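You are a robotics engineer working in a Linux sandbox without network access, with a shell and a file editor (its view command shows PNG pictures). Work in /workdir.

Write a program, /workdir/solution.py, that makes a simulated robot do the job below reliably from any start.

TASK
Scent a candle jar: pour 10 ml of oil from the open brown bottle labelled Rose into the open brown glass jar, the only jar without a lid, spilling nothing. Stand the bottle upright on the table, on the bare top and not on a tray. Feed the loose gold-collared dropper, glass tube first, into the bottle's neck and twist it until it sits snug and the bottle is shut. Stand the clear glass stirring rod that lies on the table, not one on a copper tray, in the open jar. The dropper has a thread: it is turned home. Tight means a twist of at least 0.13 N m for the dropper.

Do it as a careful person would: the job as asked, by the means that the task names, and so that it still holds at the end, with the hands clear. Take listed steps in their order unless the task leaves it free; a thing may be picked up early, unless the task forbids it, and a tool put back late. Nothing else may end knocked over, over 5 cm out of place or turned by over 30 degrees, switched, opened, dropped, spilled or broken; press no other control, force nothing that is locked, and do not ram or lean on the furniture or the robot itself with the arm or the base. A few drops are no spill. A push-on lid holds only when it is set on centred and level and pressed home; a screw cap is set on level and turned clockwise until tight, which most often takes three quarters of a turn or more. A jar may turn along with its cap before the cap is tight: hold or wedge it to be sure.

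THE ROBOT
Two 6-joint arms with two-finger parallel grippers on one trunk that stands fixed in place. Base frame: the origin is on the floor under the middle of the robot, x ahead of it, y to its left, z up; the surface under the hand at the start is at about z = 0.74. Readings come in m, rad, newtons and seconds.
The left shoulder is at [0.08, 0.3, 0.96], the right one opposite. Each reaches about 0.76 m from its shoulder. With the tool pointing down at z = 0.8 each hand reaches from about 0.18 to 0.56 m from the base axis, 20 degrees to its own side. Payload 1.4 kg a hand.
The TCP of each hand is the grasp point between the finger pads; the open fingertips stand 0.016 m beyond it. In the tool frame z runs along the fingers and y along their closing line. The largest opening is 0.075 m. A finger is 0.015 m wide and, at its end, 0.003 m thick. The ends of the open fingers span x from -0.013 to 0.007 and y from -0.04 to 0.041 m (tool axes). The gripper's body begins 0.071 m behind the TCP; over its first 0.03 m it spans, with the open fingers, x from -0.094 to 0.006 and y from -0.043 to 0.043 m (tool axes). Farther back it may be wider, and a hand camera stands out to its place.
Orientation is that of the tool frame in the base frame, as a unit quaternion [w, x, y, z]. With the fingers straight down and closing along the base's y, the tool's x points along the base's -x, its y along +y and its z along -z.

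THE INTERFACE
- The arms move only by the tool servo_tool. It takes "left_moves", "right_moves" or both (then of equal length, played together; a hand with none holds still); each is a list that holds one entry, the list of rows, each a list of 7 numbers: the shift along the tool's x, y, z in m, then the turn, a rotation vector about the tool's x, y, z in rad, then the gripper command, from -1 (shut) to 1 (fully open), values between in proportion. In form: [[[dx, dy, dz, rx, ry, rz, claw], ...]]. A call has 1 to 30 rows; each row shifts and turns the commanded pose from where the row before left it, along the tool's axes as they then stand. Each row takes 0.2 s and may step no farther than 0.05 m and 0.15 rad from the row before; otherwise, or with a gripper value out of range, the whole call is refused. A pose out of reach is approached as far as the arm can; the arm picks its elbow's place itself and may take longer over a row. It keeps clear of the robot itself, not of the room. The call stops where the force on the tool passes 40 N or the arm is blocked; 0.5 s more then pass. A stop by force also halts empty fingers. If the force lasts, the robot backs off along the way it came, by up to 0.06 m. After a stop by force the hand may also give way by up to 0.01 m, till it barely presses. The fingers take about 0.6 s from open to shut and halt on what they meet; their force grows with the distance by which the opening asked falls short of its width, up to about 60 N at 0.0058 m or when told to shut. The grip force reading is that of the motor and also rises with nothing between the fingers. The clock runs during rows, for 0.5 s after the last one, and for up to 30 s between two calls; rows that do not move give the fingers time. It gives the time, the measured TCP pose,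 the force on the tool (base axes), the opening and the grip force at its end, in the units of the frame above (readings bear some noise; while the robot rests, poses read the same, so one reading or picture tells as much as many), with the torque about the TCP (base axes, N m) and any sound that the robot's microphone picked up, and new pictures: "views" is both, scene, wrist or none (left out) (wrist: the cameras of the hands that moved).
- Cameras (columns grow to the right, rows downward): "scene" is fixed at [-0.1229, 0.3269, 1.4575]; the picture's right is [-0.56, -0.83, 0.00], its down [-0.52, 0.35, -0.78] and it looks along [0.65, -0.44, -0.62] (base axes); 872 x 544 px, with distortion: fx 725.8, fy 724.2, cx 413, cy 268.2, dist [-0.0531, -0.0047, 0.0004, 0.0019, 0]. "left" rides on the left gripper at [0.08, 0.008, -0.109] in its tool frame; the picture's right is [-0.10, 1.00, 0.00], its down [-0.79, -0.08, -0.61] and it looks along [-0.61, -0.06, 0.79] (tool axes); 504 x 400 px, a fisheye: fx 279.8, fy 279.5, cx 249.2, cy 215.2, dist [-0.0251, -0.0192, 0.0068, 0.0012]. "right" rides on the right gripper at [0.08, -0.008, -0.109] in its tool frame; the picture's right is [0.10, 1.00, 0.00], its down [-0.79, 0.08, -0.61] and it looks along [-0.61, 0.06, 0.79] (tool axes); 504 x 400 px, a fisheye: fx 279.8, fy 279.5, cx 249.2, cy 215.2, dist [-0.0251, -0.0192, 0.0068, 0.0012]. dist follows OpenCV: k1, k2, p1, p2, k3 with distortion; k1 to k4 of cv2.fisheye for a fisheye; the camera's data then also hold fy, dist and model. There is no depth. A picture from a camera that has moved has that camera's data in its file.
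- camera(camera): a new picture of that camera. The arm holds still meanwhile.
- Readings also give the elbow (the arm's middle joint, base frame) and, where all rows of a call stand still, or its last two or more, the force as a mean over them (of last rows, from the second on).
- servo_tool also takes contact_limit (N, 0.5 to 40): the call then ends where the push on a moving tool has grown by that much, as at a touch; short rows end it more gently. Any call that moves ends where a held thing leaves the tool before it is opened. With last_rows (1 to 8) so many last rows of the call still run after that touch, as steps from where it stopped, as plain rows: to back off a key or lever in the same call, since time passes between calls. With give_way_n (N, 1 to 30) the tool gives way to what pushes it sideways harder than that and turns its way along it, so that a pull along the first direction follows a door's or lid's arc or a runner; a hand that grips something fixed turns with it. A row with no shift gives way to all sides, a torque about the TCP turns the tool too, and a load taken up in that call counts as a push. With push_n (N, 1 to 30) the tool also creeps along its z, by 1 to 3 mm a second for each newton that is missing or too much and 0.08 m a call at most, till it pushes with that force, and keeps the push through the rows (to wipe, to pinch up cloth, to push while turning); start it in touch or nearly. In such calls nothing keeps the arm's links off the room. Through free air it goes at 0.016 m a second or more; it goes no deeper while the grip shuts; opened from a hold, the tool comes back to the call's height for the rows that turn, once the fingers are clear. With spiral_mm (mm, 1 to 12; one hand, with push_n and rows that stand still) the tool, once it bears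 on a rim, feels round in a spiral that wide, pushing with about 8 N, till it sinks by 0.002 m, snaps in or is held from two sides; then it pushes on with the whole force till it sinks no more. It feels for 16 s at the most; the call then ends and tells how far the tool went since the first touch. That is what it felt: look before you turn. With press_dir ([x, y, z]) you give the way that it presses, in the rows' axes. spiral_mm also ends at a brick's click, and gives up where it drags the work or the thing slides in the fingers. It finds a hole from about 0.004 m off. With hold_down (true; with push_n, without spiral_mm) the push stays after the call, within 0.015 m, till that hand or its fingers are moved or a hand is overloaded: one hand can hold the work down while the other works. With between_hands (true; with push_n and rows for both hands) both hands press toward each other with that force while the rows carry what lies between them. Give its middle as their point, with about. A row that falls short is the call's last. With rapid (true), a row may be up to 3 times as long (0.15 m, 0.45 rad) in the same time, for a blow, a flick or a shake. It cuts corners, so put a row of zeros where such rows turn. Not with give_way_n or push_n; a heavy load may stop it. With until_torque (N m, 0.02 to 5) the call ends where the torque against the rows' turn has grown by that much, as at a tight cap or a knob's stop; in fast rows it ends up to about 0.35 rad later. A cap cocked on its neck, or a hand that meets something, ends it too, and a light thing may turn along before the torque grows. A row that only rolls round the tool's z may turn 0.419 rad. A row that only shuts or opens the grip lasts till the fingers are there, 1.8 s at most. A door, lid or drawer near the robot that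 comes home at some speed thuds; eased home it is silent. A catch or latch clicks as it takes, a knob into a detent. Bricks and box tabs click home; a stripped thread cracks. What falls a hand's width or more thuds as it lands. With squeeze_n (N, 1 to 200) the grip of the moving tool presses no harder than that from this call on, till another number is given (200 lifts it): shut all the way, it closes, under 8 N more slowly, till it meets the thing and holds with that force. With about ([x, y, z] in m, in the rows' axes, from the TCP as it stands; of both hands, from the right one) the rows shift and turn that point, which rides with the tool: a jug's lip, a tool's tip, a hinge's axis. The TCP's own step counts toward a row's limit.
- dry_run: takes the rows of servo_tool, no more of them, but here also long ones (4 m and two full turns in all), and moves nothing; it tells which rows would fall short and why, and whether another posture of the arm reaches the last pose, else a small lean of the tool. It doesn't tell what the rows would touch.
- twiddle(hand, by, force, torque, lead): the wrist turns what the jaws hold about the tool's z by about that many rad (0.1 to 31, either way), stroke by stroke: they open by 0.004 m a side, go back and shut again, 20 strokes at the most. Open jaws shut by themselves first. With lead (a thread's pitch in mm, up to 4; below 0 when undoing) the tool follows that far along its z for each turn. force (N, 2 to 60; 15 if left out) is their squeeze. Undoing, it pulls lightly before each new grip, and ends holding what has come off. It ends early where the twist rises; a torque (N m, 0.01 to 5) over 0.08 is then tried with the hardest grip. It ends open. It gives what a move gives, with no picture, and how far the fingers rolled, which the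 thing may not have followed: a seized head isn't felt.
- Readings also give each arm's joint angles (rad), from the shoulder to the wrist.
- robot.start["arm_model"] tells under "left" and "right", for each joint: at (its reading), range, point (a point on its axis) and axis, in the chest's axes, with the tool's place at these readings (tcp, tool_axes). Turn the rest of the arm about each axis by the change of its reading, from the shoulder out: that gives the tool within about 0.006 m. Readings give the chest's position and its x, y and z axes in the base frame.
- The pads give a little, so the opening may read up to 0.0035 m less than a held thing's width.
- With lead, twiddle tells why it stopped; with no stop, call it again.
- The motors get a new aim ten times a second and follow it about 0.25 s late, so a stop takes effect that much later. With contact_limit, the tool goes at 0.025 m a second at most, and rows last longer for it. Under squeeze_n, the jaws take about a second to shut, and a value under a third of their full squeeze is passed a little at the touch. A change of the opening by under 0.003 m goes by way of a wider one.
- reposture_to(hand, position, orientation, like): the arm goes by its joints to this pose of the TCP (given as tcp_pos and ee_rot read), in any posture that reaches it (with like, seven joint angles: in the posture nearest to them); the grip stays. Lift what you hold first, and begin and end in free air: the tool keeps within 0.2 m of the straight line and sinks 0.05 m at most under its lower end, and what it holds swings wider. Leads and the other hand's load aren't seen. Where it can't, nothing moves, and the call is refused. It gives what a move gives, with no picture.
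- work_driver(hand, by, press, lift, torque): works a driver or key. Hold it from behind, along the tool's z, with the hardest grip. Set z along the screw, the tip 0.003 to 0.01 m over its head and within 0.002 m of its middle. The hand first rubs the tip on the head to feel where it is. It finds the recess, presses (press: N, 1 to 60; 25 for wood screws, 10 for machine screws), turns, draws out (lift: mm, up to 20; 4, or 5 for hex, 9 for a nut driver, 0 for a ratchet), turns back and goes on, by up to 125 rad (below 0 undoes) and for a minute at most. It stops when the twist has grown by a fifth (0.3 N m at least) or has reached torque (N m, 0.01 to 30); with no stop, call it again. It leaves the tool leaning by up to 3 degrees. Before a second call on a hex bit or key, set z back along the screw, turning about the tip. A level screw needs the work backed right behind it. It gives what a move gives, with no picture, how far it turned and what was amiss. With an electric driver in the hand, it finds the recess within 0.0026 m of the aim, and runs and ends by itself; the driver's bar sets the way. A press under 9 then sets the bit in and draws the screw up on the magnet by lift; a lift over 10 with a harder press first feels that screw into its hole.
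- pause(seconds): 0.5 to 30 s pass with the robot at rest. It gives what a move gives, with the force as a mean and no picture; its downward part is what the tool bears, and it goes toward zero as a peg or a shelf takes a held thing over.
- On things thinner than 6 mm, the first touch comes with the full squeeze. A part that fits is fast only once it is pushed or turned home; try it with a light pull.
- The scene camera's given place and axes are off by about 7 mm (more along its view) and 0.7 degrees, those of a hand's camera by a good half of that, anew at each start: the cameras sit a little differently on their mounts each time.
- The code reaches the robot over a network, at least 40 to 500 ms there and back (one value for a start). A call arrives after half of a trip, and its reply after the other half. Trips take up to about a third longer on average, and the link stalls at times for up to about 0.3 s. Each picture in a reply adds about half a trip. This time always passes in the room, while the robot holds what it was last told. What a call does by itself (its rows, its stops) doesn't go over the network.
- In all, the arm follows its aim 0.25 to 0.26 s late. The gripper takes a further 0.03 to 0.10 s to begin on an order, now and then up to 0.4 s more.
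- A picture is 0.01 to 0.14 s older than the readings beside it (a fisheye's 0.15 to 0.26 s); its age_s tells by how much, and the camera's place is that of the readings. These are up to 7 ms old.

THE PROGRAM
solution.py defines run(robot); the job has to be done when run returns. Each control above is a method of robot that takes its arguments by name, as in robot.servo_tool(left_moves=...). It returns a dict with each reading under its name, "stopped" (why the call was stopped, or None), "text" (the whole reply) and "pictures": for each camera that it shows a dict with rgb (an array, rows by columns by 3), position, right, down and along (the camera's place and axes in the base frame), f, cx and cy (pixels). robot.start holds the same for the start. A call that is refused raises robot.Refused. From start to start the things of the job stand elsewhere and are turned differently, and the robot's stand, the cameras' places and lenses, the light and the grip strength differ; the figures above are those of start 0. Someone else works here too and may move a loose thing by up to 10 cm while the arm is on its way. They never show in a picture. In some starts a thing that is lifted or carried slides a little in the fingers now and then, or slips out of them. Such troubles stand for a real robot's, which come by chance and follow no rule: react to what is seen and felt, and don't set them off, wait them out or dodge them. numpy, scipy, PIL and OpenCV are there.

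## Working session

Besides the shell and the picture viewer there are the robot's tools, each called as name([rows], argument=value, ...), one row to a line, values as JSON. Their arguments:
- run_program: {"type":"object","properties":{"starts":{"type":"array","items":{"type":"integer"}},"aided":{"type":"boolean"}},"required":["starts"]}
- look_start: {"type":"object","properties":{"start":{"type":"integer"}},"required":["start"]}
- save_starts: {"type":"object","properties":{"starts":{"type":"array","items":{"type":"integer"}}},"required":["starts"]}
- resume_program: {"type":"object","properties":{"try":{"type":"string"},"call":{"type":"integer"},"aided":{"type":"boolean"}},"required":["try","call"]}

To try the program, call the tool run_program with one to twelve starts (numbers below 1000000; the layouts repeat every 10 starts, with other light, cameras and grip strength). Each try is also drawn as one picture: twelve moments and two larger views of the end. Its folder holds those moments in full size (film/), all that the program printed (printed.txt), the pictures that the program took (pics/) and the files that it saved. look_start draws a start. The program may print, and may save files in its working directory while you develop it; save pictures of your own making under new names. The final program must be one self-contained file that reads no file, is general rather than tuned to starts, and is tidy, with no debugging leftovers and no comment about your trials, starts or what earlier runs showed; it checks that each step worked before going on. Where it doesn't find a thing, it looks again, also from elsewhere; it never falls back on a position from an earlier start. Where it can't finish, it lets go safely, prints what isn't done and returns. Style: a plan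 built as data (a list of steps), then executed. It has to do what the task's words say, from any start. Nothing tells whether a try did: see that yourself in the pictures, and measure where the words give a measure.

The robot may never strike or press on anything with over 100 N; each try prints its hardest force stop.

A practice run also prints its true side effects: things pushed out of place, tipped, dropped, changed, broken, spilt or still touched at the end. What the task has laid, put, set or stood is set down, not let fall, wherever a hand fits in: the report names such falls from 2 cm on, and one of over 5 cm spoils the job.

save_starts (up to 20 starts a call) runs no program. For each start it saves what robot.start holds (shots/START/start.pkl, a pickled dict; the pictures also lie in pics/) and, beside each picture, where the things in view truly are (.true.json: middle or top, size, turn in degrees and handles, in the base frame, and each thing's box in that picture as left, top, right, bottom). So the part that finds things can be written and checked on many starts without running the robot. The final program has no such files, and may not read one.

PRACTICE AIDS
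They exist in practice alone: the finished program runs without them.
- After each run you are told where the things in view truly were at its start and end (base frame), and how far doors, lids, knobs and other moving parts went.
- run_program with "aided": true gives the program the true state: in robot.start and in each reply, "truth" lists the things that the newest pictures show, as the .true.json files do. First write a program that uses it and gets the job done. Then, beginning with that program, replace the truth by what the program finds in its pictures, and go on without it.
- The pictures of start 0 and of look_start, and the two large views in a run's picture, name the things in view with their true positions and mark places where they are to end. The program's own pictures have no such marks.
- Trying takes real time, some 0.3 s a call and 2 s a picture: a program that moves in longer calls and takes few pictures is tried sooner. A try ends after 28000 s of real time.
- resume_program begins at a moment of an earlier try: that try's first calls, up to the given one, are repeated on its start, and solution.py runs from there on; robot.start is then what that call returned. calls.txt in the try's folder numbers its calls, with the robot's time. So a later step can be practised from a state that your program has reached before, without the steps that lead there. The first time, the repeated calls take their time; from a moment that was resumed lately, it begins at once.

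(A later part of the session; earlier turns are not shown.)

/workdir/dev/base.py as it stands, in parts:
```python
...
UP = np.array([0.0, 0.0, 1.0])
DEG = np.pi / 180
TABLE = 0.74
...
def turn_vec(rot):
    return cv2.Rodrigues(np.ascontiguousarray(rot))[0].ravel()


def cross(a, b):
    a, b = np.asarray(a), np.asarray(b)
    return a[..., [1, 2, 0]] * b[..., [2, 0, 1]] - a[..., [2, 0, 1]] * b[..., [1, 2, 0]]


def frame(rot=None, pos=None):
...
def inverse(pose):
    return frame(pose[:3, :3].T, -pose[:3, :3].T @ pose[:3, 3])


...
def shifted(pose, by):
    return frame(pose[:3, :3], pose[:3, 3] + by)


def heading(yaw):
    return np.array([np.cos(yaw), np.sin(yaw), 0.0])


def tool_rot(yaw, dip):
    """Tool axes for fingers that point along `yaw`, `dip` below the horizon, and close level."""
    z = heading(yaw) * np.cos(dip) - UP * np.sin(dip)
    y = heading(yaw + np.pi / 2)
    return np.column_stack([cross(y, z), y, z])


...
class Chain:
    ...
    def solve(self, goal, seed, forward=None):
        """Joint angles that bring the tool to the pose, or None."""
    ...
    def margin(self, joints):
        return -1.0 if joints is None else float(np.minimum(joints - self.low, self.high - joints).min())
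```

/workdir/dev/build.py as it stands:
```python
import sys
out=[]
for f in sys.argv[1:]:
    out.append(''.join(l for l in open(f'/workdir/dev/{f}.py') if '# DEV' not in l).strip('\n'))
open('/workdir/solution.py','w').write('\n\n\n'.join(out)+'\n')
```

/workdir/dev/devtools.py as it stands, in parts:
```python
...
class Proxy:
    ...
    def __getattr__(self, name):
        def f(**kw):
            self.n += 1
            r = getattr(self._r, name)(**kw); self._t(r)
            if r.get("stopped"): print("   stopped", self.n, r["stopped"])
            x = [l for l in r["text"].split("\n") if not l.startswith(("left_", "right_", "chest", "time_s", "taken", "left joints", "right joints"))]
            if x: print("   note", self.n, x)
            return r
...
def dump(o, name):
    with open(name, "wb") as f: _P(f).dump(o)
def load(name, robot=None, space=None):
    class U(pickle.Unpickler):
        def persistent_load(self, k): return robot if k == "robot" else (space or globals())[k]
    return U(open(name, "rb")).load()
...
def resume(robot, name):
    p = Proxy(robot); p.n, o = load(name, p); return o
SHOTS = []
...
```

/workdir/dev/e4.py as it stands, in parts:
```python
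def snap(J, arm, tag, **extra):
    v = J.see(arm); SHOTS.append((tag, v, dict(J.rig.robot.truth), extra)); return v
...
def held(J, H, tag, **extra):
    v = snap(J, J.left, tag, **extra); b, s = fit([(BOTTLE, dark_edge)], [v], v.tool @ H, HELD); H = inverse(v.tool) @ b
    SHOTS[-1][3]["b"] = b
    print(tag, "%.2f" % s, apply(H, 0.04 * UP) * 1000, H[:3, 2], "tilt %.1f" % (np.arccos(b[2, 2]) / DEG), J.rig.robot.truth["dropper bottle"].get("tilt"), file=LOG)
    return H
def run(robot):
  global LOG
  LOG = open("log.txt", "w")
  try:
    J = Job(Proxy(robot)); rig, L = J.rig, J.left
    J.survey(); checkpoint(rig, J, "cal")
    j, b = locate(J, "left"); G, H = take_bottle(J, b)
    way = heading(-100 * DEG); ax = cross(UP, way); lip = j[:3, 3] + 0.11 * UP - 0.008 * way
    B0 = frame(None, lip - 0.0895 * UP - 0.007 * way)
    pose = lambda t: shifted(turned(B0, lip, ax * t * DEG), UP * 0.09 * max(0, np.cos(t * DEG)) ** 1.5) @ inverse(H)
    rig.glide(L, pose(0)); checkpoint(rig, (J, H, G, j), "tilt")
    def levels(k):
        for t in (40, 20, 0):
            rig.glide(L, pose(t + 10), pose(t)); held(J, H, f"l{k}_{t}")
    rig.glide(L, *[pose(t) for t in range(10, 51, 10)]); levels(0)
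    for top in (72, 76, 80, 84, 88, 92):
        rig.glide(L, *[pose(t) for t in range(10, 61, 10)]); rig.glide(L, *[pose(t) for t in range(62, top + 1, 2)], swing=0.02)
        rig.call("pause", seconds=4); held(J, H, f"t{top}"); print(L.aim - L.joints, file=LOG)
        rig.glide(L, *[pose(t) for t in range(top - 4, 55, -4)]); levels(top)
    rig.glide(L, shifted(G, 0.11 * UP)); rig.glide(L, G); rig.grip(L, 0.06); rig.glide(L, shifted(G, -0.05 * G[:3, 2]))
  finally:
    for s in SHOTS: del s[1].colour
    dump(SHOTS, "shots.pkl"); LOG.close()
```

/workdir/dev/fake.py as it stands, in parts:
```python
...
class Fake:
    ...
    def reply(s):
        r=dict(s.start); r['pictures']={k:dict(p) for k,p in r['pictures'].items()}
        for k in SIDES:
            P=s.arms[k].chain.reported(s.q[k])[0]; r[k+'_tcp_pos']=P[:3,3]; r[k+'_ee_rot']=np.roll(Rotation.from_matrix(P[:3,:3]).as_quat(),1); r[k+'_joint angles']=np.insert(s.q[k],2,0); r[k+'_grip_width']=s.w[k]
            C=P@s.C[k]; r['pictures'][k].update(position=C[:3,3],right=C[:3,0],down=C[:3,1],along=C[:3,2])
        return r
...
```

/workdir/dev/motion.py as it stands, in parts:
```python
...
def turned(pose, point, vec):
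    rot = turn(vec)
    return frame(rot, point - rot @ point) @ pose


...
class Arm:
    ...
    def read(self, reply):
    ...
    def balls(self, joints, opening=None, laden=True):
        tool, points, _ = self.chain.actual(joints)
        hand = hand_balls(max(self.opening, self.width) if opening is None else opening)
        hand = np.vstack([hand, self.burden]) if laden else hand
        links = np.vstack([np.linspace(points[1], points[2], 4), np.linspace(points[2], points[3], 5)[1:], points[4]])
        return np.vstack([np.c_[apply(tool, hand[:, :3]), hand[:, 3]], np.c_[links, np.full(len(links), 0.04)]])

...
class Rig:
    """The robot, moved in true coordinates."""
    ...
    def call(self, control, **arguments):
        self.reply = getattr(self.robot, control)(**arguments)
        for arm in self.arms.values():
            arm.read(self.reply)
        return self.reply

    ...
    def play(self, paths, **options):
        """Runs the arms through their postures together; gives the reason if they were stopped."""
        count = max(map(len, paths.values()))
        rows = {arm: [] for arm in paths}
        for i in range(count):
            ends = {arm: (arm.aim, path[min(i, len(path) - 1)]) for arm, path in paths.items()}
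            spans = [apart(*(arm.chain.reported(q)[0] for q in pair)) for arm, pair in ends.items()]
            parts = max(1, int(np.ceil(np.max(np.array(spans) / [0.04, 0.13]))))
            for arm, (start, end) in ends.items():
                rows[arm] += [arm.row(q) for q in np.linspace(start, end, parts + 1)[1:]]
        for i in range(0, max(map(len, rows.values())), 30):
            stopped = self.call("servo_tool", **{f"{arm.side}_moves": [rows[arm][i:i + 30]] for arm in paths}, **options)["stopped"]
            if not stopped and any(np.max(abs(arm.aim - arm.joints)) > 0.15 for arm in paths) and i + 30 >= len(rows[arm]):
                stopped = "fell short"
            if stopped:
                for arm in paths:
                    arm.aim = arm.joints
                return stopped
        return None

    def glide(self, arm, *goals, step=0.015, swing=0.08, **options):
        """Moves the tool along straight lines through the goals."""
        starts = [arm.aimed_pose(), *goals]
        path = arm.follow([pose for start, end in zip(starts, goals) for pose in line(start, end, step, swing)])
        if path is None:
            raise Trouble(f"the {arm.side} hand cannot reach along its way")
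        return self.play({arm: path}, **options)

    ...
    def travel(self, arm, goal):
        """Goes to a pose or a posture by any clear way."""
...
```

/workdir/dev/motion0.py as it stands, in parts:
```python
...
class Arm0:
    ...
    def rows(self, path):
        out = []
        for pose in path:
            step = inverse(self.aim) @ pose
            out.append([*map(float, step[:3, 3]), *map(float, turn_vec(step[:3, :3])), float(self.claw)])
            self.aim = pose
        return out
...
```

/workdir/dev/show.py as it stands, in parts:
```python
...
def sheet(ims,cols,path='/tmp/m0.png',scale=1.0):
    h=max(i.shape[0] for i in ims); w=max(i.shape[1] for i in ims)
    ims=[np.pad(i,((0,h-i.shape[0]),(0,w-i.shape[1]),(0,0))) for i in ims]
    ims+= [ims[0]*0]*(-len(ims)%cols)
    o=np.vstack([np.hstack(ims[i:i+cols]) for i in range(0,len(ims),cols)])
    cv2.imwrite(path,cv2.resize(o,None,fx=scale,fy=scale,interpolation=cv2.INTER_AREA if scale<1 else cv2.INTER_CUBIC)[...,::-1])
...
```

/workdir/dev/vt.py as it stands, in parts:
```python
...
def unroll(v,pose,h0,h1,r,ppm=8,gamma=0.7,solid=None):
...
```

```bash
cd /workdir/dev; export OMP_NUM_THREADS=1; grep -v -E "^l[0-9]+_[24]0" ../runs/007_start0/log.txt; python3 - <<'E'
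from vt import *
S={s[0]:s for s in load('../runs/007_start0/shots.pkl')}
tags=['l0_0','l72_0','l76_0','l80_0','l84_0','l88_0','l92_0','l84_20','l84_40']+['up','t72','t76','t80','t84','t88','t92','l0_20','l0_40']
sheet([lab(unroll(S[t][1],S[t][3]['b'],-0.005,0.1,0.019,ppm=4.5,gamma=0.5),'    '+t) for t in tags],9)
print([ (t,S[t][2]['candle jar']['centre']) for t in ('pre','at','up')])
sheet([S[t][1].rgb[::-1,::-1] for t in ('pre','at','t84')],3,'/tmp/m1.png')
E
```

```text
up 0.64 [ 2.6505 -0.4924 -5.149 ] [-0.8055 -0.0043 -0.5926] tilt 1.0 2
l0_0 0.86 [ 7.418  -0.2789 -8.513 ] [-0.7984  0.0063 -0.6022] tilt 1.4 3
t72 0.82 [ 7.6256 -0.2113 -8.1753] [-0.82    0.0087 -0.5723] tilt 71.6 72
[ 0.0024  0.014  -0.0112 -0.0113  0.0187 -0.0065]
l72_0 0.86 [ 7.4423 -0.2852 -8.465 ] [-0.8093  0.0057 -0.5873] tilt 1.9 3
t76 0.82 [ 7.5774 -0.1883 -8.1194] [-0.8265  0.0093 -0.5629] tilt 75.9 75
[ 0.0038  0.0071 -0.0072 -0.0073  0.0191 -0.0123]
l76_0 0.84 [ 7.4478 -0.3066 -8.5858] [-0.8031  0.0063 -0.5959] tilt 1.6 3
t80 0.83 [ 7.5416 -0.2117 -7.9148] [-0.8232  0.0105 -0.5677] tilt 80.0 80
[ 0.0002  0.0099 -0.0135 -0.0014  0.013  -0.0094]
l80_0 0.84 [ 7.461  -0.2541 -8.5535] [-0.7939  0.0081 -0.608 ] tilt 1.6 3
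t84 0.83 [ 7.4707 -0.243  -7.7159] [-0.8275  0.0106 -0.5614] tilt 84.1 83
[ 0.0016  0.0112 -0.0105 -0.0053  0.0174 -0.009 ]
l84_0 0.85 [ 7.4858 -0.3145 -8.6098] [-0.8093  0.0078 -0.5873] tilt 2.1 3
t88 0.86 [ 7.6117 -0.2686 -8.1299] [-0.822   0.0111 -0.5694] tilt 87.7 87
[ 0.0002  0.0063 -0.0022 -0.0065  0.0144 -0.0077]
l88_0 0.85 [ 7.4366 -0.2752 -8.4266] [-0.796   0.0092 -0.6052] tilt 1.6 3
t92 0.88 [ 7.5841 -0.2565 -8.1878] [-0.8236  0.0111 -0.5671] tilt 91.7 91
[ 0.0007  0.0067  0.0019 -0.019   0.016  -0.0181]
l92_0 0.86 [ 7.3846 -0.2991 -8.2906] [-0.7995  0.0094 -0.6005] tilt 1.6 3
[('pre', [0.548, 0.095, 0.785]), ('at', [0.548, 0.095, 0.785]), ('up', [0.548, 0.095, 0.785])]
```

View /tmp/m0.png

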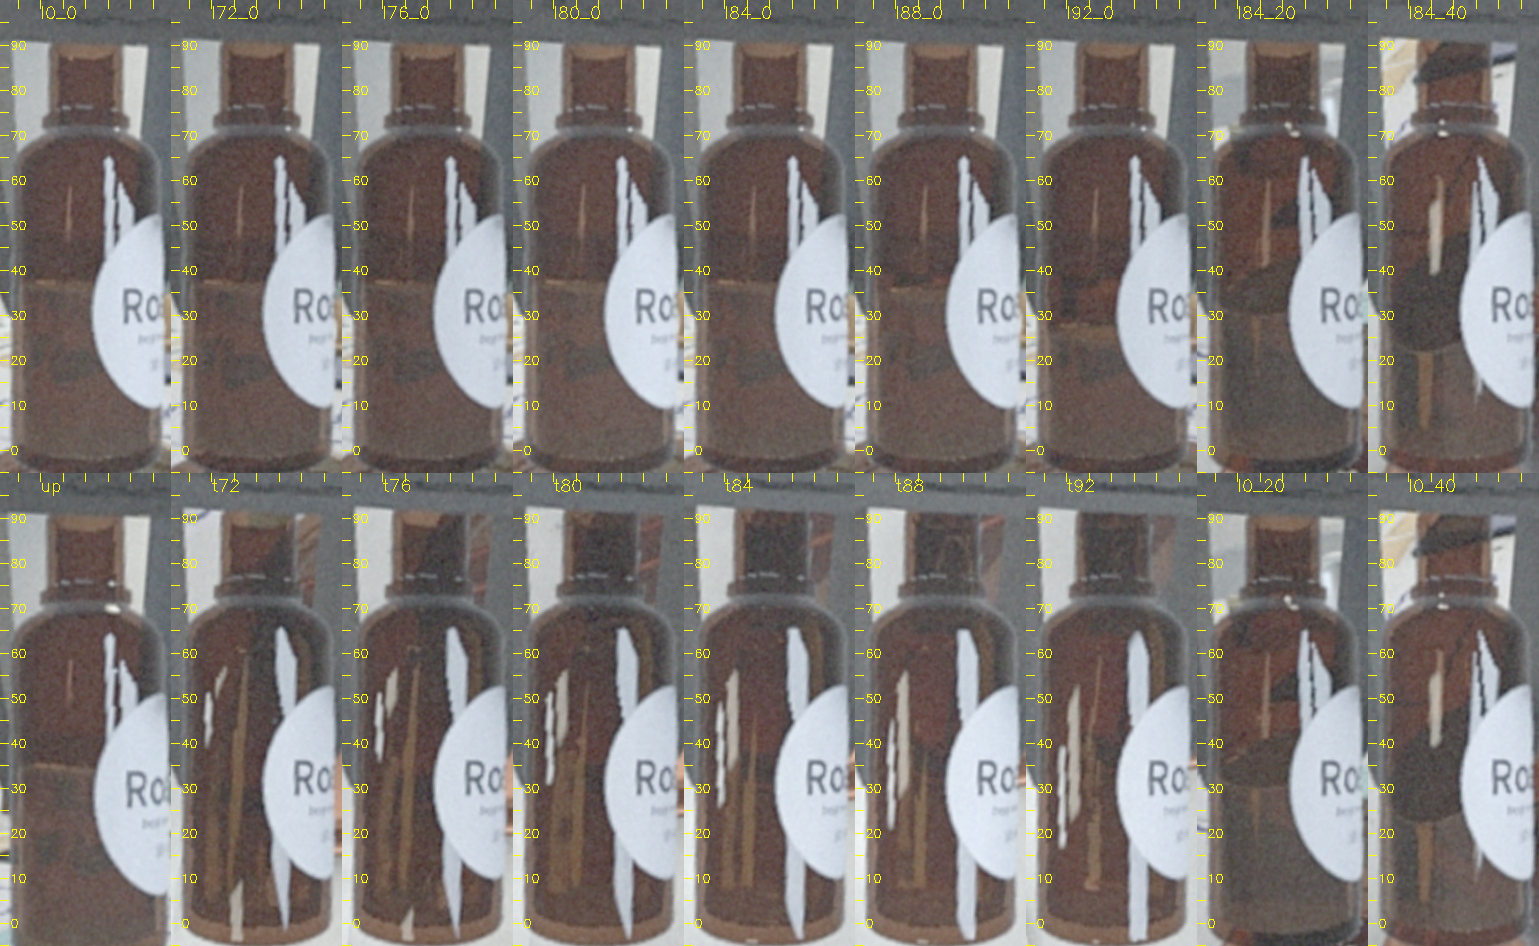

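View /tmp/m1.png

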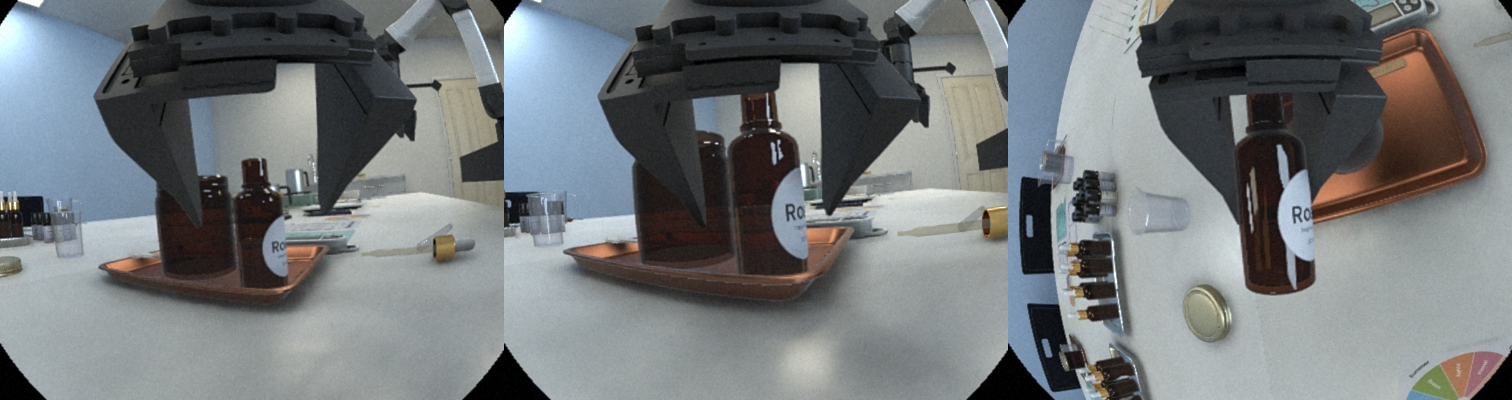

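```bash
cd /workdir/dev; export OMP_NUM_THREADS=1; python3 - <<'E'
s=open('e4.py').read()
open('x.py','w').write(s[:s.index('def run(robot)')]+'''def run(robot):
  global LOG
  LOG = open("log.txt", "w")
  try: main(robot)
  finally:
    for s in SHOTS: s[1].colour = None
    dump(SHOTS, "shots.pkl"); LOG.close()
''')
E
cat > e5.py <<'E'
def main(robot):
    J, H, G, j = resume(robot, "/workdir/runs/007_start0/tilt.ck"); rig, L, R = J.rig, J.left, J.right
    H = held(J, H, "a"); H = held(J, H, "b")
    way = heading(-100 * DEG); ax = cross(UP, way); lip = np.array([0.36, 0.16, 0.84])
    B0 = frame(None, lip - 0.0895 * UP - 0.007 * way)
    pose = lambda t: shifted(turned(B0, lip, ax * t * DEG), UP * 0.09 * max(0, np.cos(t * DEG)) ** 1.5) @ inverse(H)
    rig.glide(L, pose(0))
    rig.travel(R, frame(tool_rot(70 * DEG, 35 * DEG), [0.31, 0.05, 0.85]))
    for k, (top, wait) in enumerate([(0, 0), (84, 20), (88, 3), (88, 6), (88, 20), (92, 1), (92, 2), (92, 4), (92, 20), (96, 20)]):
        if top:
            rig.glide(L, *[pose(t) for t in range(10, 71, 10)]); rig.glide(L, *[pose(t) for t in range(72, top + 1, 4)])
            t0 = rig.reply["time_s"]; rig.call("pause", seconds=wait); held(J, H, f"t{k}")
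            if k == 5: snap(J, R, "stream")
            rig.glide(L, *[pose(t) for t in range(top - 4, 71, -4)]); print("   ", top, rig.reply["time_s"] - t0, file=LOG)
            rig.glide(L, *[pose(t) for t in range(60, -1, -10)])
        held(J, H, f"l{k}")
E
python3 build.py base survey motion vision job devtools x e5
```

```text
(no output)
```

resume_program(try="007_start0", call=30, aided=true)

```text
start 0: the program ran to its end; ended at 287 s after 69 calls; force stops 0; side effects: drop rose is still touched; picture: runs/008_start0/film.png
truly, at the start (base frame, m): dropper bottle middle [0.465, 0.13, 0.787], turned -90.0 degrees; candle jar middle [0.548, 0.095, 0.785], turned -50.0 degrees; white table top [0.53, 0.0, 0.74], turned -90.0 degrees; glass stirring rod middle [0.32, -0.029, 0.744], turned -119.0 degrees; scent wheel chart middle [0.468, 0.358, 0.74], its own corners [[0.531, 0.421, 0.74], [0.405, 0.421, 0.74], [0.405, 0.295, 0.74], [0.531, 0.295, 0.74]], 100% lying open; scent wheel chart middle [0.475, -0.367, 0.74], its own corners [[0.413, -0.303, 0.74], [0.411, -0.429, 0.741], [0.537, -0.431, 0.74], [0.539, -0.305, 0.74]], 100% lying open; fragrance sheet middle [0.539, -0.231, 0.74], its own corners [[0.645, -0.287, 0.74], [0.644, -0.173, 0.74], [0.432, -0.175, 0.74], [0.433, -0.289, 0.74]], 100% lying open; pen middle [0.545, -0.448, 0.744], turned -4.0 degrees; fragrance sheet middle [0.51, 0.489, 0.74], its own corners [[0.617, 0.434, 0.74], [0.615, 0.548, 0.74], [0.403, 0.545, 0.74], [0.405, 0.431, 0.741]], 100% lying open; pen middle [0.553, -0.484, 0.744], turned 1.0 degrees; dropper middle [0.354, 0.06, 0.751], turned -90.0 degrees; copper tray middle [0.533, 0.095, 0.747], turned -89.0 degrees; instruction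 card middle [0.54, -0.09, 0.74], turned -91.0 degrees; pen middle [0.561, -0.52, 0.744], turned 6.0 degrees; wooden wick holder middle [0.529, 0.051, 0.743], turned 1.0 degrees; round-headed scent strip middle [0.595, 0.078, 0.751], turned 43.0 degrees
truly, at the end (base frame, m): dropper bottle middle [0.367, 0.161, 0.881], turned -92.0 degrees; candle jar middle [0.548, 0.095, 0.785], turned -50.0 degrees; white table top [0.53, 0.0, 0.74], turned -90.0 degrees; glass stirring rod middle [0.32, -0.029, 0.744], turned -119.0 degrees; dropper middle [0.354, 0.06, 0.751], turned -90.0 degrees; power button middle [0.437, 0.001, 0.758], slid to -0.0 (shut 0.0, open 0.001); unit button middle [0.447, 0.006, 0.758], slid to -0.0 (shut 0.0, open 0.001); hold button middle [0.447, -0.004, 0.758], slid to -0.0 (shut 0.0, open 0.001); probe thermometer middle [0.532, 0.004, 0.749], turned 2.0 degrees; copper tray middle [0.533, 0.095, 0.747], turned -89.0 degrees; wooden wick holder middle [0.529, 0.051, 0.743], turned 1.0 degrees; scent wheel chart middle [0.468, 0.358, 0.74], its own corners [[0.531, 0.421, 0.74], [0.405, 0.421, 0.74], [0.405, 0.295, 0.74], [0.531, 0.295, 0.74]], 100% lying open; round-headed scent strip middle [0.595, 0.078, 0.751], turned 43.0 degrees; round-headed scent strip middle [0.595, 0.079, 0.75], turned 46.0 degrees; round-headed scent strip middle [0.596, 0.075, 0.75], turned 41.0 degrees; instruction card middle [0.54, -0.09, 0.74], turned -91.0 degrees
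truly, parts that move: ink pad's lid turns from 0 (shut) to 180 (open) degrees: 180 at the start, 180 to 180 on the way, 180 at the end; power button slides from 0 (shut) to 1 (open) mm: -0 at the start, -0 to -0 on the way, -0 at the end; kitchen scale tare button slides from 0 (shut) to 2 (open) mm: -0 at the start, -0 to -0 on the way, -0 at the end; hold button slides from 0 (shut) to 1 (open) mm: -0 at the start, -0 to -0 on the way, -0 at the end; unit button slides from 0 (shut) to 1 (open) mm: -0 at the start, -0 to -0 on the way, -0 at the end
: the arm would meet the other arm; short by 0.0 m and 0.052 rad)']
   note 44 ['left hand out of reach, approached as far as the arm can: row 2 (row 2: the arm would meet the other arm; short by 0.003 m and 0.07 rad)']
   note 47 ['left hand out of reach, approached as far as the arm can: row 1 (row 1: the arm would meet the other arm; short by 0.001 m and 0.07 rad)']
   note 51 ['left hand out of reach, approached as far as the arm can: row 2 (row 2: the arm would meet the other arm; short by 0.002 m and 0.07 rad)']
   note 54 ['left hand out of reach, approached as far as the arm can: row 1 (row 1: the arm would meet the other arm; short by 0.001 m and 0.052 rad)']
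   note 58 ['left hand out of reach, approached as far as the arm can: row 2 (row 2: the arm would meet the other arm; short by 0.003 m and 0.07 rad)']
   note 61 ['left hand out of reach, approached as far as the arm can: row 1 (row 1: the arm would meet the other arm; short by 0.001 m and 0.052 rad)']
   note 65 ['left hand out of reach, approached as far as the arm can: row 2 (row 2: the arm would meet the other arm; short by 0.003 m and 0.07 rad)']
   note 69 ['left hand out of reach, approached as far as the arm can: row 1 (row 1: the arm would meet the other arm; short by 0.001 m and 0.07 rad)']
   note 73 ['left hand out of reach, approached as far as the arm can: row 2 (row 2: the arm would meet the other arm; short by 0.002 m and 0.07 rad)']
   note 76 ['left hand out of reach, approached as far as the arm can: row 1 (row 1: the arm would meet the other arm; short by 0.001 m and 0.07 rad)']
   note 80 ['left hand out of reach, approached as far as the arm can: row 2 (row 2: the arm would meet the other arm; short by 0.003 m and 0.07 rad)']
   note 83 ['left hand out of reach, approached as far as the arm can: row 1 (row 1: the arm would meet the other arm; short by 0.0 m and 0.07 rad)']
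   note 87 ['left hand out of reach, approached as far as the arm can: row 2 (row 2: the arm would meet the other arm; short by 0.002 m and 0.07 rad)']
   note 90 ['left hand out of reach, approached as far as the arm can: row 1 (row 1: the arm would meet the other arm; short by 0.001 m and 0.07 rad)']
   note 94 ['left hand out of reach, approached as far as the arm can: row 2 (row 2: the arm would meet the other arm; short by 0.003 m and 0.07 rad)']
   note 97 ['left hand out of reach, approached as far as the arm can: row 1 (row 1: the arm would meet the other arm; short by 0.002 m and 0.07 rad)']
```

```bash
cd /workdir/dev; export OMP_NUM_THREADS=1; python3 - <<'E'
s=open('motion.py').read()
s=s.replace('''            if not stopped and any(np.max(abs(arm.aim - arm.joints)) > 0.15 for arm in paths) and i + 30 >= len(rows[arm]):
                stopped = "fell short"
''','''            if not stopped and "out of reach" in self.reply["text"]:
                stopped = "it fell short"
''')
open('motion.py','w').write(s)
s=open('devtools.py').read()
s=s.replace('print("   note", self.n, x)','print("   note", self.n, str(x)[:260])')
open('devtools.py','w').write(s)
from devtools import *
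n,(J,H,G,j)=load('/workdir/runs/007_start0/tilt.ck'); S={s[0]:s for s in load('../runs/008_start0/shots.pkl')}
a,b=J.left.balls(S['t5'][1].joints),J.right.balls(S['stream'][1].joints)
D=np.linalg.norm(a[:,None,:3]-b[:,:3],axis=-1)-a[:,3:]-b[:,3]; print(D.min(),np.unravel_index(D.argmin(),D.shape))
for k in range(10): print(S[f'l{k}'][1].tool[:3,3],S[f'l{k}'][1].tool[:3,2])
E
sed -i 's/\[0.31, 0.05, 0.85\]/[0.30, -0.01, 0.83]/' e5.py; python3 build.py base survey motion vision job devtools x e5
```

```text
0.009981947272066898 (np.int64(32), np.int64(19))
[0.3647 0.158  0.8771] [ 0.396  -0.7004 -0.5938]
[0.3661 0.1535 0.8784] [ 0.4034 -0.6778 -0.6147]
[0.367  0.1552 0.8782] [ 0.4042 -0.6765 -0.6156]
[0.367  0.1543 0.8779] [ 0.4081 -0.6738 -0.616 ]
[0.3668 0.1544 0.8779] [ 0.4061 -0.678  -0.6127]
[0.368  0.1543 0.8763] [ 0.4029 -0.6798 -0.6128]
[0.3691 0.1543 0.8764] [ 0.4079 -0.6829 -0.606 ]
[0.3687 0.1554 0.8753] [ 0.4062 -0.6798 -0.6106]
[0.3675 0.1548 0.8772] [ 0.4046 -0.6806 -0.6108]
[0.3682 0.1548 0.877 ] [ 0.4045 -0.6803 -0.6112]
```

resume_program(try="007_start0", call=30, aided=true)

```text
start 0: the program ran to its end; ended at 300 s after 69 calls; force stops 0; side effects: spilled 11 ml or g; drop rose is still touched; something was spilt; picture: runs/009_start0/film.png
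truly, at the start (base frame, m): dropper bottle middle [0.465, 0.13, 0.787], turned -90.0 degrees; candle jar middle [0.548, 0.095, 0.785], turned -50.0 degrees; white table top [0.53, 0.0, 0.74], turned -90.0 degrees; glass stirring rod middle [0.32, -0.029, 0.744], turned -119.0 degrees; scent wheel chart middle [0.468, 0.358, 0.74], its own corners [[0.531, 0.421, 0.74], [0.405, 0.421, 0.74], [0.405, 0.295, 0.74], [0.531, 0.295, 0.74]], 100% lying open; scent wheel chart middle [0.475, -0.367, 0.74], its own corners [[0.413, -0.303, 0.74], [0.411, -0.429, 0.741], [0.537, -0.431, 0.74], [0.539, -0.305, 0.74]], 100% lying open; fragrance sheet middle [0.539, -0.231, 0.74], its own corners [[0.645, -0.287, 0.74], [0.644, -0.173, 0.74], [0.432, -0.175, 0.74], [0.433, -0.289, 0.74]], 100% lying open; pen middle [0.545, -0.448, 0.744], turned -4.0 degrees; fragrance sheet middle [0.51, 0.489, 0.74], its own corners [[0.617, 0.434, 0.74], [0.615, 0.548, 0.74], [0.403, 0.545, 0.74], [0.405, 0.431, 0.741]], 100% lying open; pen middle [0.553, -0.484, 0.744], turned 1.0 degrees; dropper middle [0.354, 0.06, 0.751], turned -90.0 degrees; copper tray middle [0.533, 0.095, 0.747], turned -89.0 degrees; instruction card middle [0.54, -0.09, 0.74], turned -91.0 degrees; pen middle [0.561, -0.52, 0.744], turned 6.0 degrees; wooden wick holder middle [0.529, 0.051, 0.743], turned 1.0 degrees; round-headed scent strip middle [0.595, 0.078, 0.751], turned 43.0 degrees
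truly, at the end (base frame, m): dropper bottle middle [0.367, 0.161, 0.884], turned -92.0 degrees; candle jar middle [0.548, 0.095, 0.785], turned -50.0 degrees; white table top [0.53, 0.0, 0.74], turned -90.0 degrees; glass stirring rod middle [0.32, -0.029, 0.744], turned -119.0 degrees; dropper middle [0.354, 0.06, 0.751], turned -90.0 degrees; power button middle [0.437, 0.001, 0.758], slid to -0.0 (shut 0.0, open 0.001); hold button middle [0.447, -0.004, 0.758], slid to -0.0 (shut 0.0, open 0.001); unit button middle [0.447, 0.006, 0.758], slid to -0.0 (shut 0.0, open 0.001); probe thermometer middle [0.532, 0.004, 0.749], turned 2.0 degrees; copper tray middle [0.533, 0.095, 0.747], turned -89.0 degrees; wooden wick holder middle [0.529, 0.051, 0.743], turned 1.0 degrees; instruction card middle [0.54, -0.09, 0.74], turned -91.0 degrees; scent wheel chart middle [0.468, 0.358, 0.74], its own corners [[0.531, 0.421, 0.74], [0.405, 0.421, 0.74], [0.405, 0.295, 0.74], [0.531, 0.295, 0.74]], 100% lying open; round-headed scent strip middle [0.595, 0.078, 0.751], turned 43.0 degrees; round-headed scent strip middle [0.595, 0.079, 0.75], turned 46.0 degrees; round-headed scent strip middle [0.596, 0.075, 0.75], turned 41.0 degrees
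truly, parts that move: unit button slides from 0 (shut) to 1 (open) mm: -0 at the start, -0 to -0 on the way, -0 at the end; hold button slides from 0 (shut) to 1 (open) mm: -0 at the start, -0 to -0 on the way, -0 at the end; power button slides from 0 (shut) to 1 (open) mm: -0 at the start, -0 to -0 on the way, -0 at the end
```

```bash
cd /workdir/dev; export OMP_NUM_THREADS=1; grep -v '^l' ../runs/009_start0/log.txt | sed 's/\[.*\]//' | tr '\n' ';'; python3 - <<'E'
from vt import *
S={s[0]:s for s in load('../runs/009_start0/shots.pkl')}
a=[lab(unroll(S[t][1],S[t][3]['b'],-0.005,0.055,0.018,ppm=8,gamma=0.5),'    '+t) for t in [f'l{k}' for k in range(10)]]
sheet(a,5)
v=S['stream'][1]; sheet([v.rgb[::-1,::-1],S['l9'][1].rgb[::-1,::-1]],2,'/tmp/m1.png')
E
```

```text
a 0.86  tilt 1.3 2;b 0.86  tilt 1.7 2;t1 0.90  tilt 84.0 83;    84 22.10000000000001;t2 0.88  tilt 87.5 87;    88 5.3999999999999915;t3 0.89  tilt 87.9 87;    88 8.399999999999977;t4 0.89  tilt 87.6 87;    88 22.299999999999983;t5 0.89  tilt 91.1 91;    92 3.700000000000017;t6 0.89  tilt 91.3 91;    92 4.5;t7 0.87  tilt 91.5 91;    92 6.5;t8 0.91  tilt 91.6 91;    92 22.599999999999994;t9 0.90  tilt 95.3 95;    96 22.799999999999955;
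```

View /tmp/m0.png

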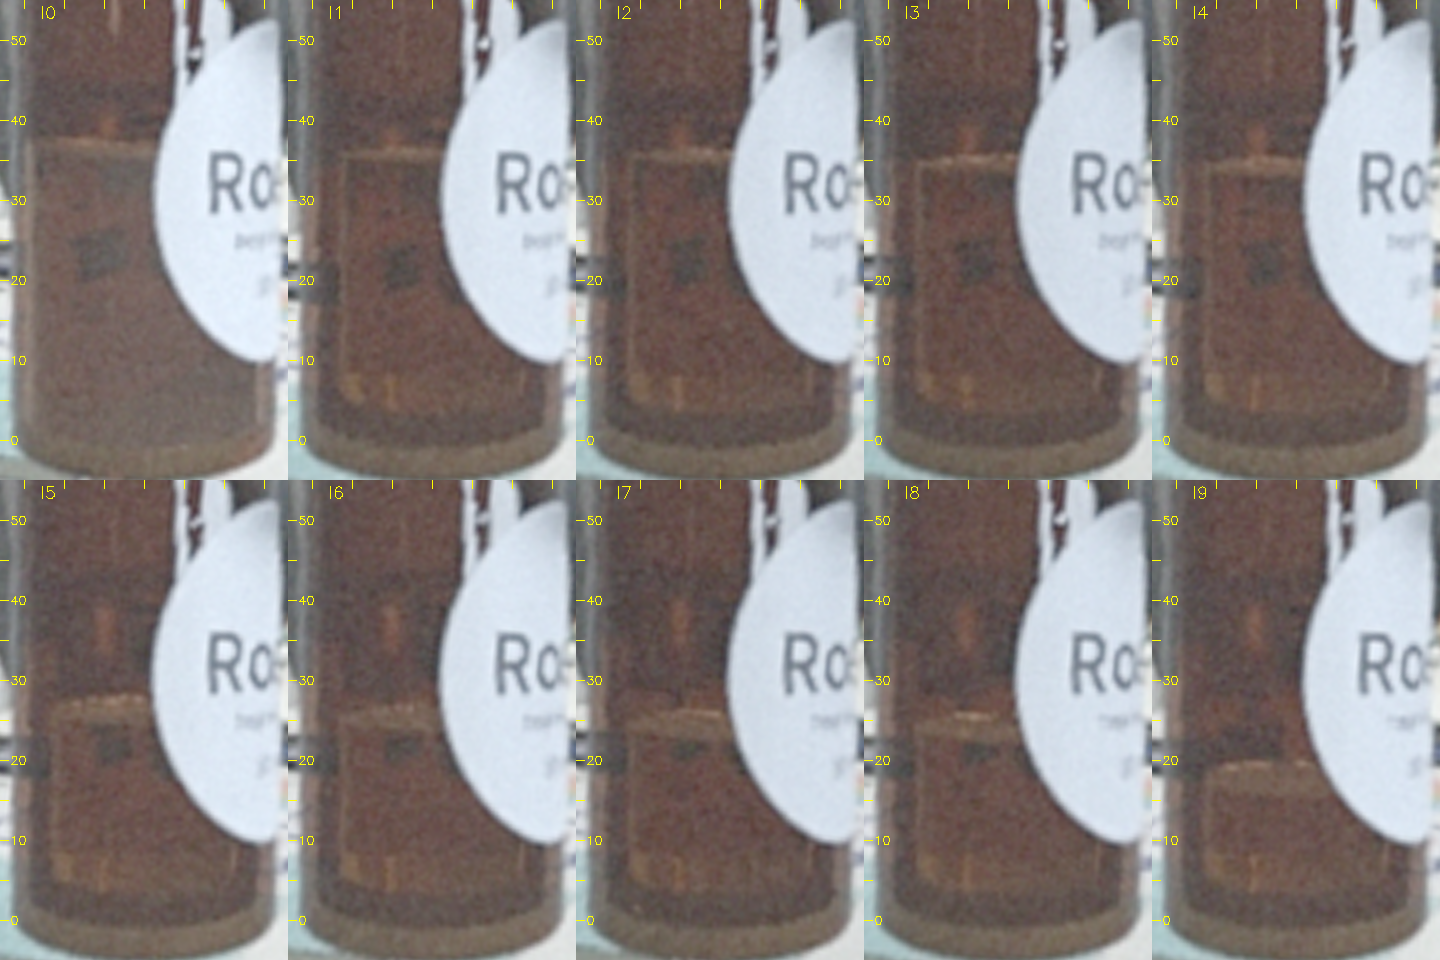

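View /tmp/m1.png

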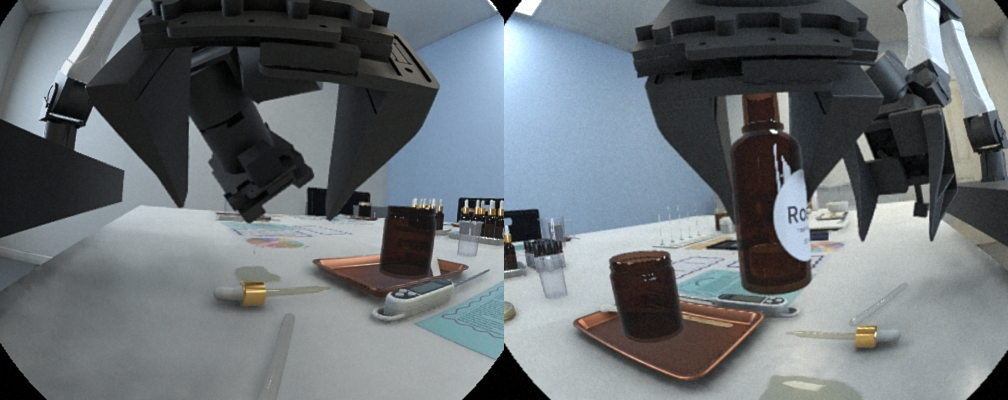

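```bash
cd /workdir/dev; export OMP_NUM_THREADS=1; cat > e6.py <<'E'
import re
def main(robot):
    rig = Rig(robot); L, R = rig.arms.values()
    def rows(a, poses):
        out, p = [], a.reading
        for q in poses:
            s = inverse(p) @ q; out.append([float(v) for v in (*s[:3, 3], *turn_vec(s[:3, :3]), -0.1)]); p = q
        return [out]
    c = np.array([0.33, 0.03, TABLE])
    def P(yaw, dip, h, back): return frame(tool_rot(yaw * DEG, dip * DEG), c + h * UP - back * heading(yaw * DEG))
    first = True; data = []
    for hd, hh, hb in [(35, 0.03, 0.0), (35, 0.03, 0.006), (30, 0.035, 0.0), (30, 0.035, 0.006), (26, 0.045, 0.0), (26, 0.045, 0.006), (22, 0.052, 0.006)]:
        for td, tb in [(12, 0.003), (18, 0.003), (25, 0.003)]:
            res = []
            for sgn in (-1, 1):
                ly = -90 - 25 * (sgn < 0) + 40 * (sgn > 0); ry = ly + 180 if sgn < 0 else 90
                if sgn < 0:
                    lp = [P(ly, hd, hh + 0.08, 0.1), P(ly, hd, hh, 0.1)] + [P(ly, hd, hh, hb)] * 20
                    rp = [P(ry, td, 0.14, 0.1), P(ry, td, 0.083, 0.1)] + [P(ry - 4 * k, td, 0.083, tb) for k in range(20)]
                else:
                    lp = [P(-90, hd, hh + 0.08, 0.1), P(-90, hd, hh, 0.1)] + [P(-90 - min(2 * k, 30), hd, hh, hb) for k in range(20)]
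                    rp = [P(90, td, 0.14, 0.1), P(90, td, 0.083, 0.1)] + [P(90 + 2 * k, td, 0.083, tb) for k in range(20)]
                t = robot.dry_run(left_moves=rows(L, lp), right_moves=rows(R, rp))["text"]
                if first: print(t[:500], file=LOG); first = False
                m = sorted((int(a), b) for a, b in re.findall(r"row (\d+): ([^;]*)", t))
                if not m: res.append("all"); continue
                k = m[0][0] - 1
                ql, qr = L.chain.solve(lp[k], L.chain.rest), R.chain.solve(rp[k], R.chain.rest)
                g = None
                if ql is not None and qr is not None:
                    a, b = L.balls(ql, 0.033), R.balls(qr, 0.033); D = np.linalg.norm(a[:, None, :3] - b[:, :3], axis=-1) - a[:, 3:] - b[:, 3]
                    g = (round(1000 * D.min()), *map(int, np.unravel_index(D.argmin(), D.shape)))
                res.append((4 * (k - 2), m[0][1][-14:], g))
            print((hd, hh, hb), (td, tb), res, file=LOG)
E
python3 build.py base survey motion vision job devtools x e6
```

```text
(no output)
```

run_program(starts=[0], aided=true)

```text
start 0: the program ran to its end; ended at 5 s after 42 calls; force stops 0; side effects: none; picture: runs/010_start0/film.png
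truly, at the start (base frame, m): dropper bottle middle [0.465, 0.13, 0.787], turned -90.0 degrees; candle jar middle [0.548, 0.095, 0.785], turned -50.0 degrees; white table top [0.53, 0.0, 0.74], turned -90.0 degrees; glass stirring rod middle [0.32, -0.029, 0.744], turned -119.0 degrees; scent wheel chart middle [0.468, 0.358, 0.74], its own corners [[0.531, 0.421, 0.74], [0.405, 0.421, 0.74], [0.405, 0.295, 0.74], [0.531, 0.295, 0.74]], 100% lying open; scent wheel chart middle [0.475, -0.367, 0.74], its own corners [[0.413, -0.303, 0.74], [0.411, -0.429, 0.741], [0.537, -0.431, 0.74], [0.539, -0.305, 0.74]], 100% lying open; fragrance sheet middle [0.539, -0.231, 0.74], its own corners [[0.645, -0.287, 0.74], [0.644, -0.173, 0.74], [0.432, -0.175, 0.74], [0.433, -0.289, 0.74]], 100% lying open; pen middle [0.545, -0.448, 0.744], turned -4.0 degrees; fragrance sheet middle [0.51, 0.489, 0.74], its own corners [[0.617, 0.434, 0.74], [0.615, 0.548, 0.74], [0.403, 0.545, 0.74], [0.405, 0.431, 0.741]], 100% lying open; pen middle [0.553, -0.484, 0.744], turned 1.0 degrees; dropper middle [0.354, 0.06, 0.751], turned -90.0 degrees; copper tray middle [0.533, 0.095, 0.747], turned -89.0 degrees; instruction card middle [0.54, -0.09, 0.74], turned -91.0 degrees; pen middle [0.561, -0.52, 0.744], turned 6.0 degrees; wooden wick holder middle [0.529, 0.051, 0.743], turned 1.0 degrees; round-headed scent strip middle [0.595, 0.078, 0.751], turned 43.0 degrees
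truly, at the end (base frame, m): dropper bottle middle [0.465, 0.13, 0.787], turned -90.0 degrees; candle jar middle [0.548, 0.095, 0.785], turned -50.0 degrees; white table top [0.53, 0.0, 0.74], turned -90.0 degrees; glass stirring rod middle [0.32, -0.029, 0.744], turned -119.0 degrees; scent wheel chart middle [0.468, 0.358, 0.74], its own corners [[0.531, 0.421, 0.74], [0.405, 0.421, 0.74], [0.405, 0.295, 0.74], [0.531, 0.295, 0.74]], 100% lying open; scent wheel chart middle [0.475, -0.367, 0.74], its own corners [[0.413, -0.303, 0.74], [0.411, -0.429, 0.741], [0.537, -0.431, 0.74], [0.539, -0.305, 0.74]], 100% lying open; fragrance sheet middle [0.539, -0.231, 0.74], its own corners [[0.645, -0.287, 0.74], [0.644, -0.173, 0.74], [0.432, -0.175, 0.74], [0.433, -0.289, 0.74]], 100% lying open; pen middle [0.545, -0.448, 0.744], turned -4.0 degrees; fragrance sheet middle [0.51, 0.489, 0.74], its own corners [[0.617, 0.434, 0.74], [0.615, 0.548, 0.74], [0.403, 0.545, 0.74], [0.405, 0.431, 0.741]], 100% lying open; pen middle [0.553, -0.484, 0.744], turned 1.0 degrees; dropper middle [0.354, 0.06, 0.751], turned -90.0 degrees; copper tray middle [0.533, 0.095, 0.747], turned -89.0 degrees; instruction card middle [0.54, -0.09, 0.74], turned -91.0 degrees; pen middle [0.561, -0.52, 0.744], turned 6.0 degrees; wooden wick holder middle [0.529, 0.051, 0.743], turned 1.0 degrees; round-headed scent strip middle [0.595, 0.078, 0.751], turned 43.0 degrees
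```

```bash
cd /workdir; cat runs/010_start0/log.txt
```

```text
right hand would fall short: row 2, 3 (row 2: joint 4 at its end (1 is at the shoulder); short by 0.031 m and 0.0 rad; another posture of the arm reaches the last pose)
(35, 0.03, 0.0) (12, 0.003) [(-4, ' the shoulder)', None), 'all']
(35, 0.03, 0.0) (18, 0.003) ['all', 'all']
(35, 0.03, 0.0) (25, 0.003) ['all', 'all']
(35, 0.03, 0.006) (12, 0.003) [(-4, ' the shoulder)', None), 'all']
(35, 0.03, 0.006) (18, 0.003) ['all', 'all']
(35, 0.03, 0.006) (25, 0.003) ['all', 'all']
(30, 0.035, 0.0) (12, 0.003) [(-4, ' the shoulder)', None), 'all']
(30, 0.035, 0.0) (18, 0.003) ['all', 'all']
(30, 0.035, 0.0) (25, 0.003) ['all', 'all']
(30, 0.035, 0.006) (12, 0.003) [(-4, ' the shoulder)', None), 'all']
(30, 0.035, 0.006) (18, 0.003) ['all', 'all']
(30, 0.035, 0.006) (25, 0.003) ['all', 'all']
(26, 0.045, 0.0) (12, 0.003) [(-4, ' the shoulder)', None), 'all']
(26, 0.045, 0.0) (18, 0.003) [(-4, ' the shoulder)', (174, 9, 0)), 'all']
(26, 0.045, 0.0) (25, 0.003) [(-4, ' the shoulder)', (174, 9, 0)), 'all']
(26, 0.045, 0.006) (12, 0.003) [(-4, ' the shoulder)', None), 'all']
(26, 0.045, 0.006) (18, 0.003) [(-4, ' the shoulder)', (174, 9, 0)), 'all']
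(26, 0.045, 0.006) (25, 0.003) [(-4, ' the shoulder)', (174, 9, 0)), 'all']
(22, 0.052, 0.006) (12, 0.003) [(-8, ' the shoulder)', None), 'all']
(22, 0.052, 0.006) (18, 0.003) [(-8, ' the shoulder)', None), 'all']
(22, 0.052, 0.006) (25, 0.003) [(-8, ' the shoulder)', None), 'all']
```

```bash
cd /workdir/dev; export OMP_NUM_THREADS=1; python3 - <<'E'
from devtools import *
st=pickle.load(open('/workdir/shots/0/start.pkl','rb')); R=Arm('right',st); L=Arm('left',st)
def lying_grasp(p,tip,delta,psi):
    yaw=np.arctan2(tip[1],tip[0])
    P=frame(tool_rot(yaw+np.pi,np.pi/2+delta),p)
    return turned(P,p,np.array(tip)*psi)
for A in (R,L):
 for p in ([0.333,0.01],[0.333,0.06],[0.333,0.16],[0.383,0.01],[0.383,0.16]):
  for d in (10,20):
    o=[]
    for psi in (-30,-15,0,15,30):
        P=lying_grasp(np.array(p+[0.752]),[1.,0,0],d*DEG,psi*DEG); c=A.chain; lo,hi=c.low.copy(),c.high.copy(); c.low=lo-1;c.high=hi+1
        seed=c.rest.copy(); seed[0]=A.sign*0.8; best=None
        for r in (-2,2):
            seed[5]=r; q=c.solve(P,seed)
            if q is not None and (best is None or abs(q[5])<abs(best[5])): best=q
        c.low,c.high=lo,hi; o.append(round(c.margin(best),2))
    print(A.side,p,d,o)
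E
```

```text
right [0.333, 0.01] 10 [0.04, -0.03, -0.09, -0.13, -0.13]
right [0.333, 0.01] 20 [0.06, -0.01, -0.05, -0.07, -0.05]
right [0.333, 0.06] 10 [0.09, 0.02, -0.03, -0.05, -0.04]
right [0.333, 0.06] 20 [0.1, 0.05, 0.01, 0.0, 0.02]
right [0.333, 0.16] 10 [-1.0, -1.0, 0.07, 0.06, 0.07]
right [0.333, 0.16] 20 [-1.0, 0.12, 0.1, 0.1, 0.12]
right [0.383, 0.01] 10 [-0.05, -0.14, -0.2, -0.23, -0.23]
right [0.383, 0.01] 20 [-0.06, -0.13, -0.17, -0.18, -0.15]
right [0.383, 0.16] 10 [-1.0, -1.0, -0.02, -0.03, -0.01]
right [0.383, 0.16] 20 [-1.0, -1.0, 0.01, 0.01, 0.04]
left [0.333, 0.01] 10 [-0.17, -0.16, -0.12, -0.06, 0.02]
left [0.333, 0.01] 20 [-0.08, -0.1, -0.08, -0.04, 0.03]
left [0.333, 0.06] 10 [-0.29, -0.27, -0.21, -0.14, -0.04]
left [0.333, 0.06] 20 [-0.19, -0.2, -0.17, -0.12, -0.03]
left [0.333, 0.16] 10 [-0.66, -0.58, -0.48, -0.37, -0.23]
left [0.333, 0.16] 20 [-0.52, -0.49, -0.44, -0.35, -0.24]
left [0.383, 0.01] 10 [-0.27, -0.27, -0.23, -0.17, -0.08]
left [0.383, 0.01] 20 [-0.18, -0.21, -0.2, -0.16, -0.09]
left [0.383, 0.16] 10 [-0.72, -0.66, -0.58, -0.48, -0.36]
left [0.383, 0.16] 20 [-0.59, -0.59, -0.55, -0.49, -0.4]
```

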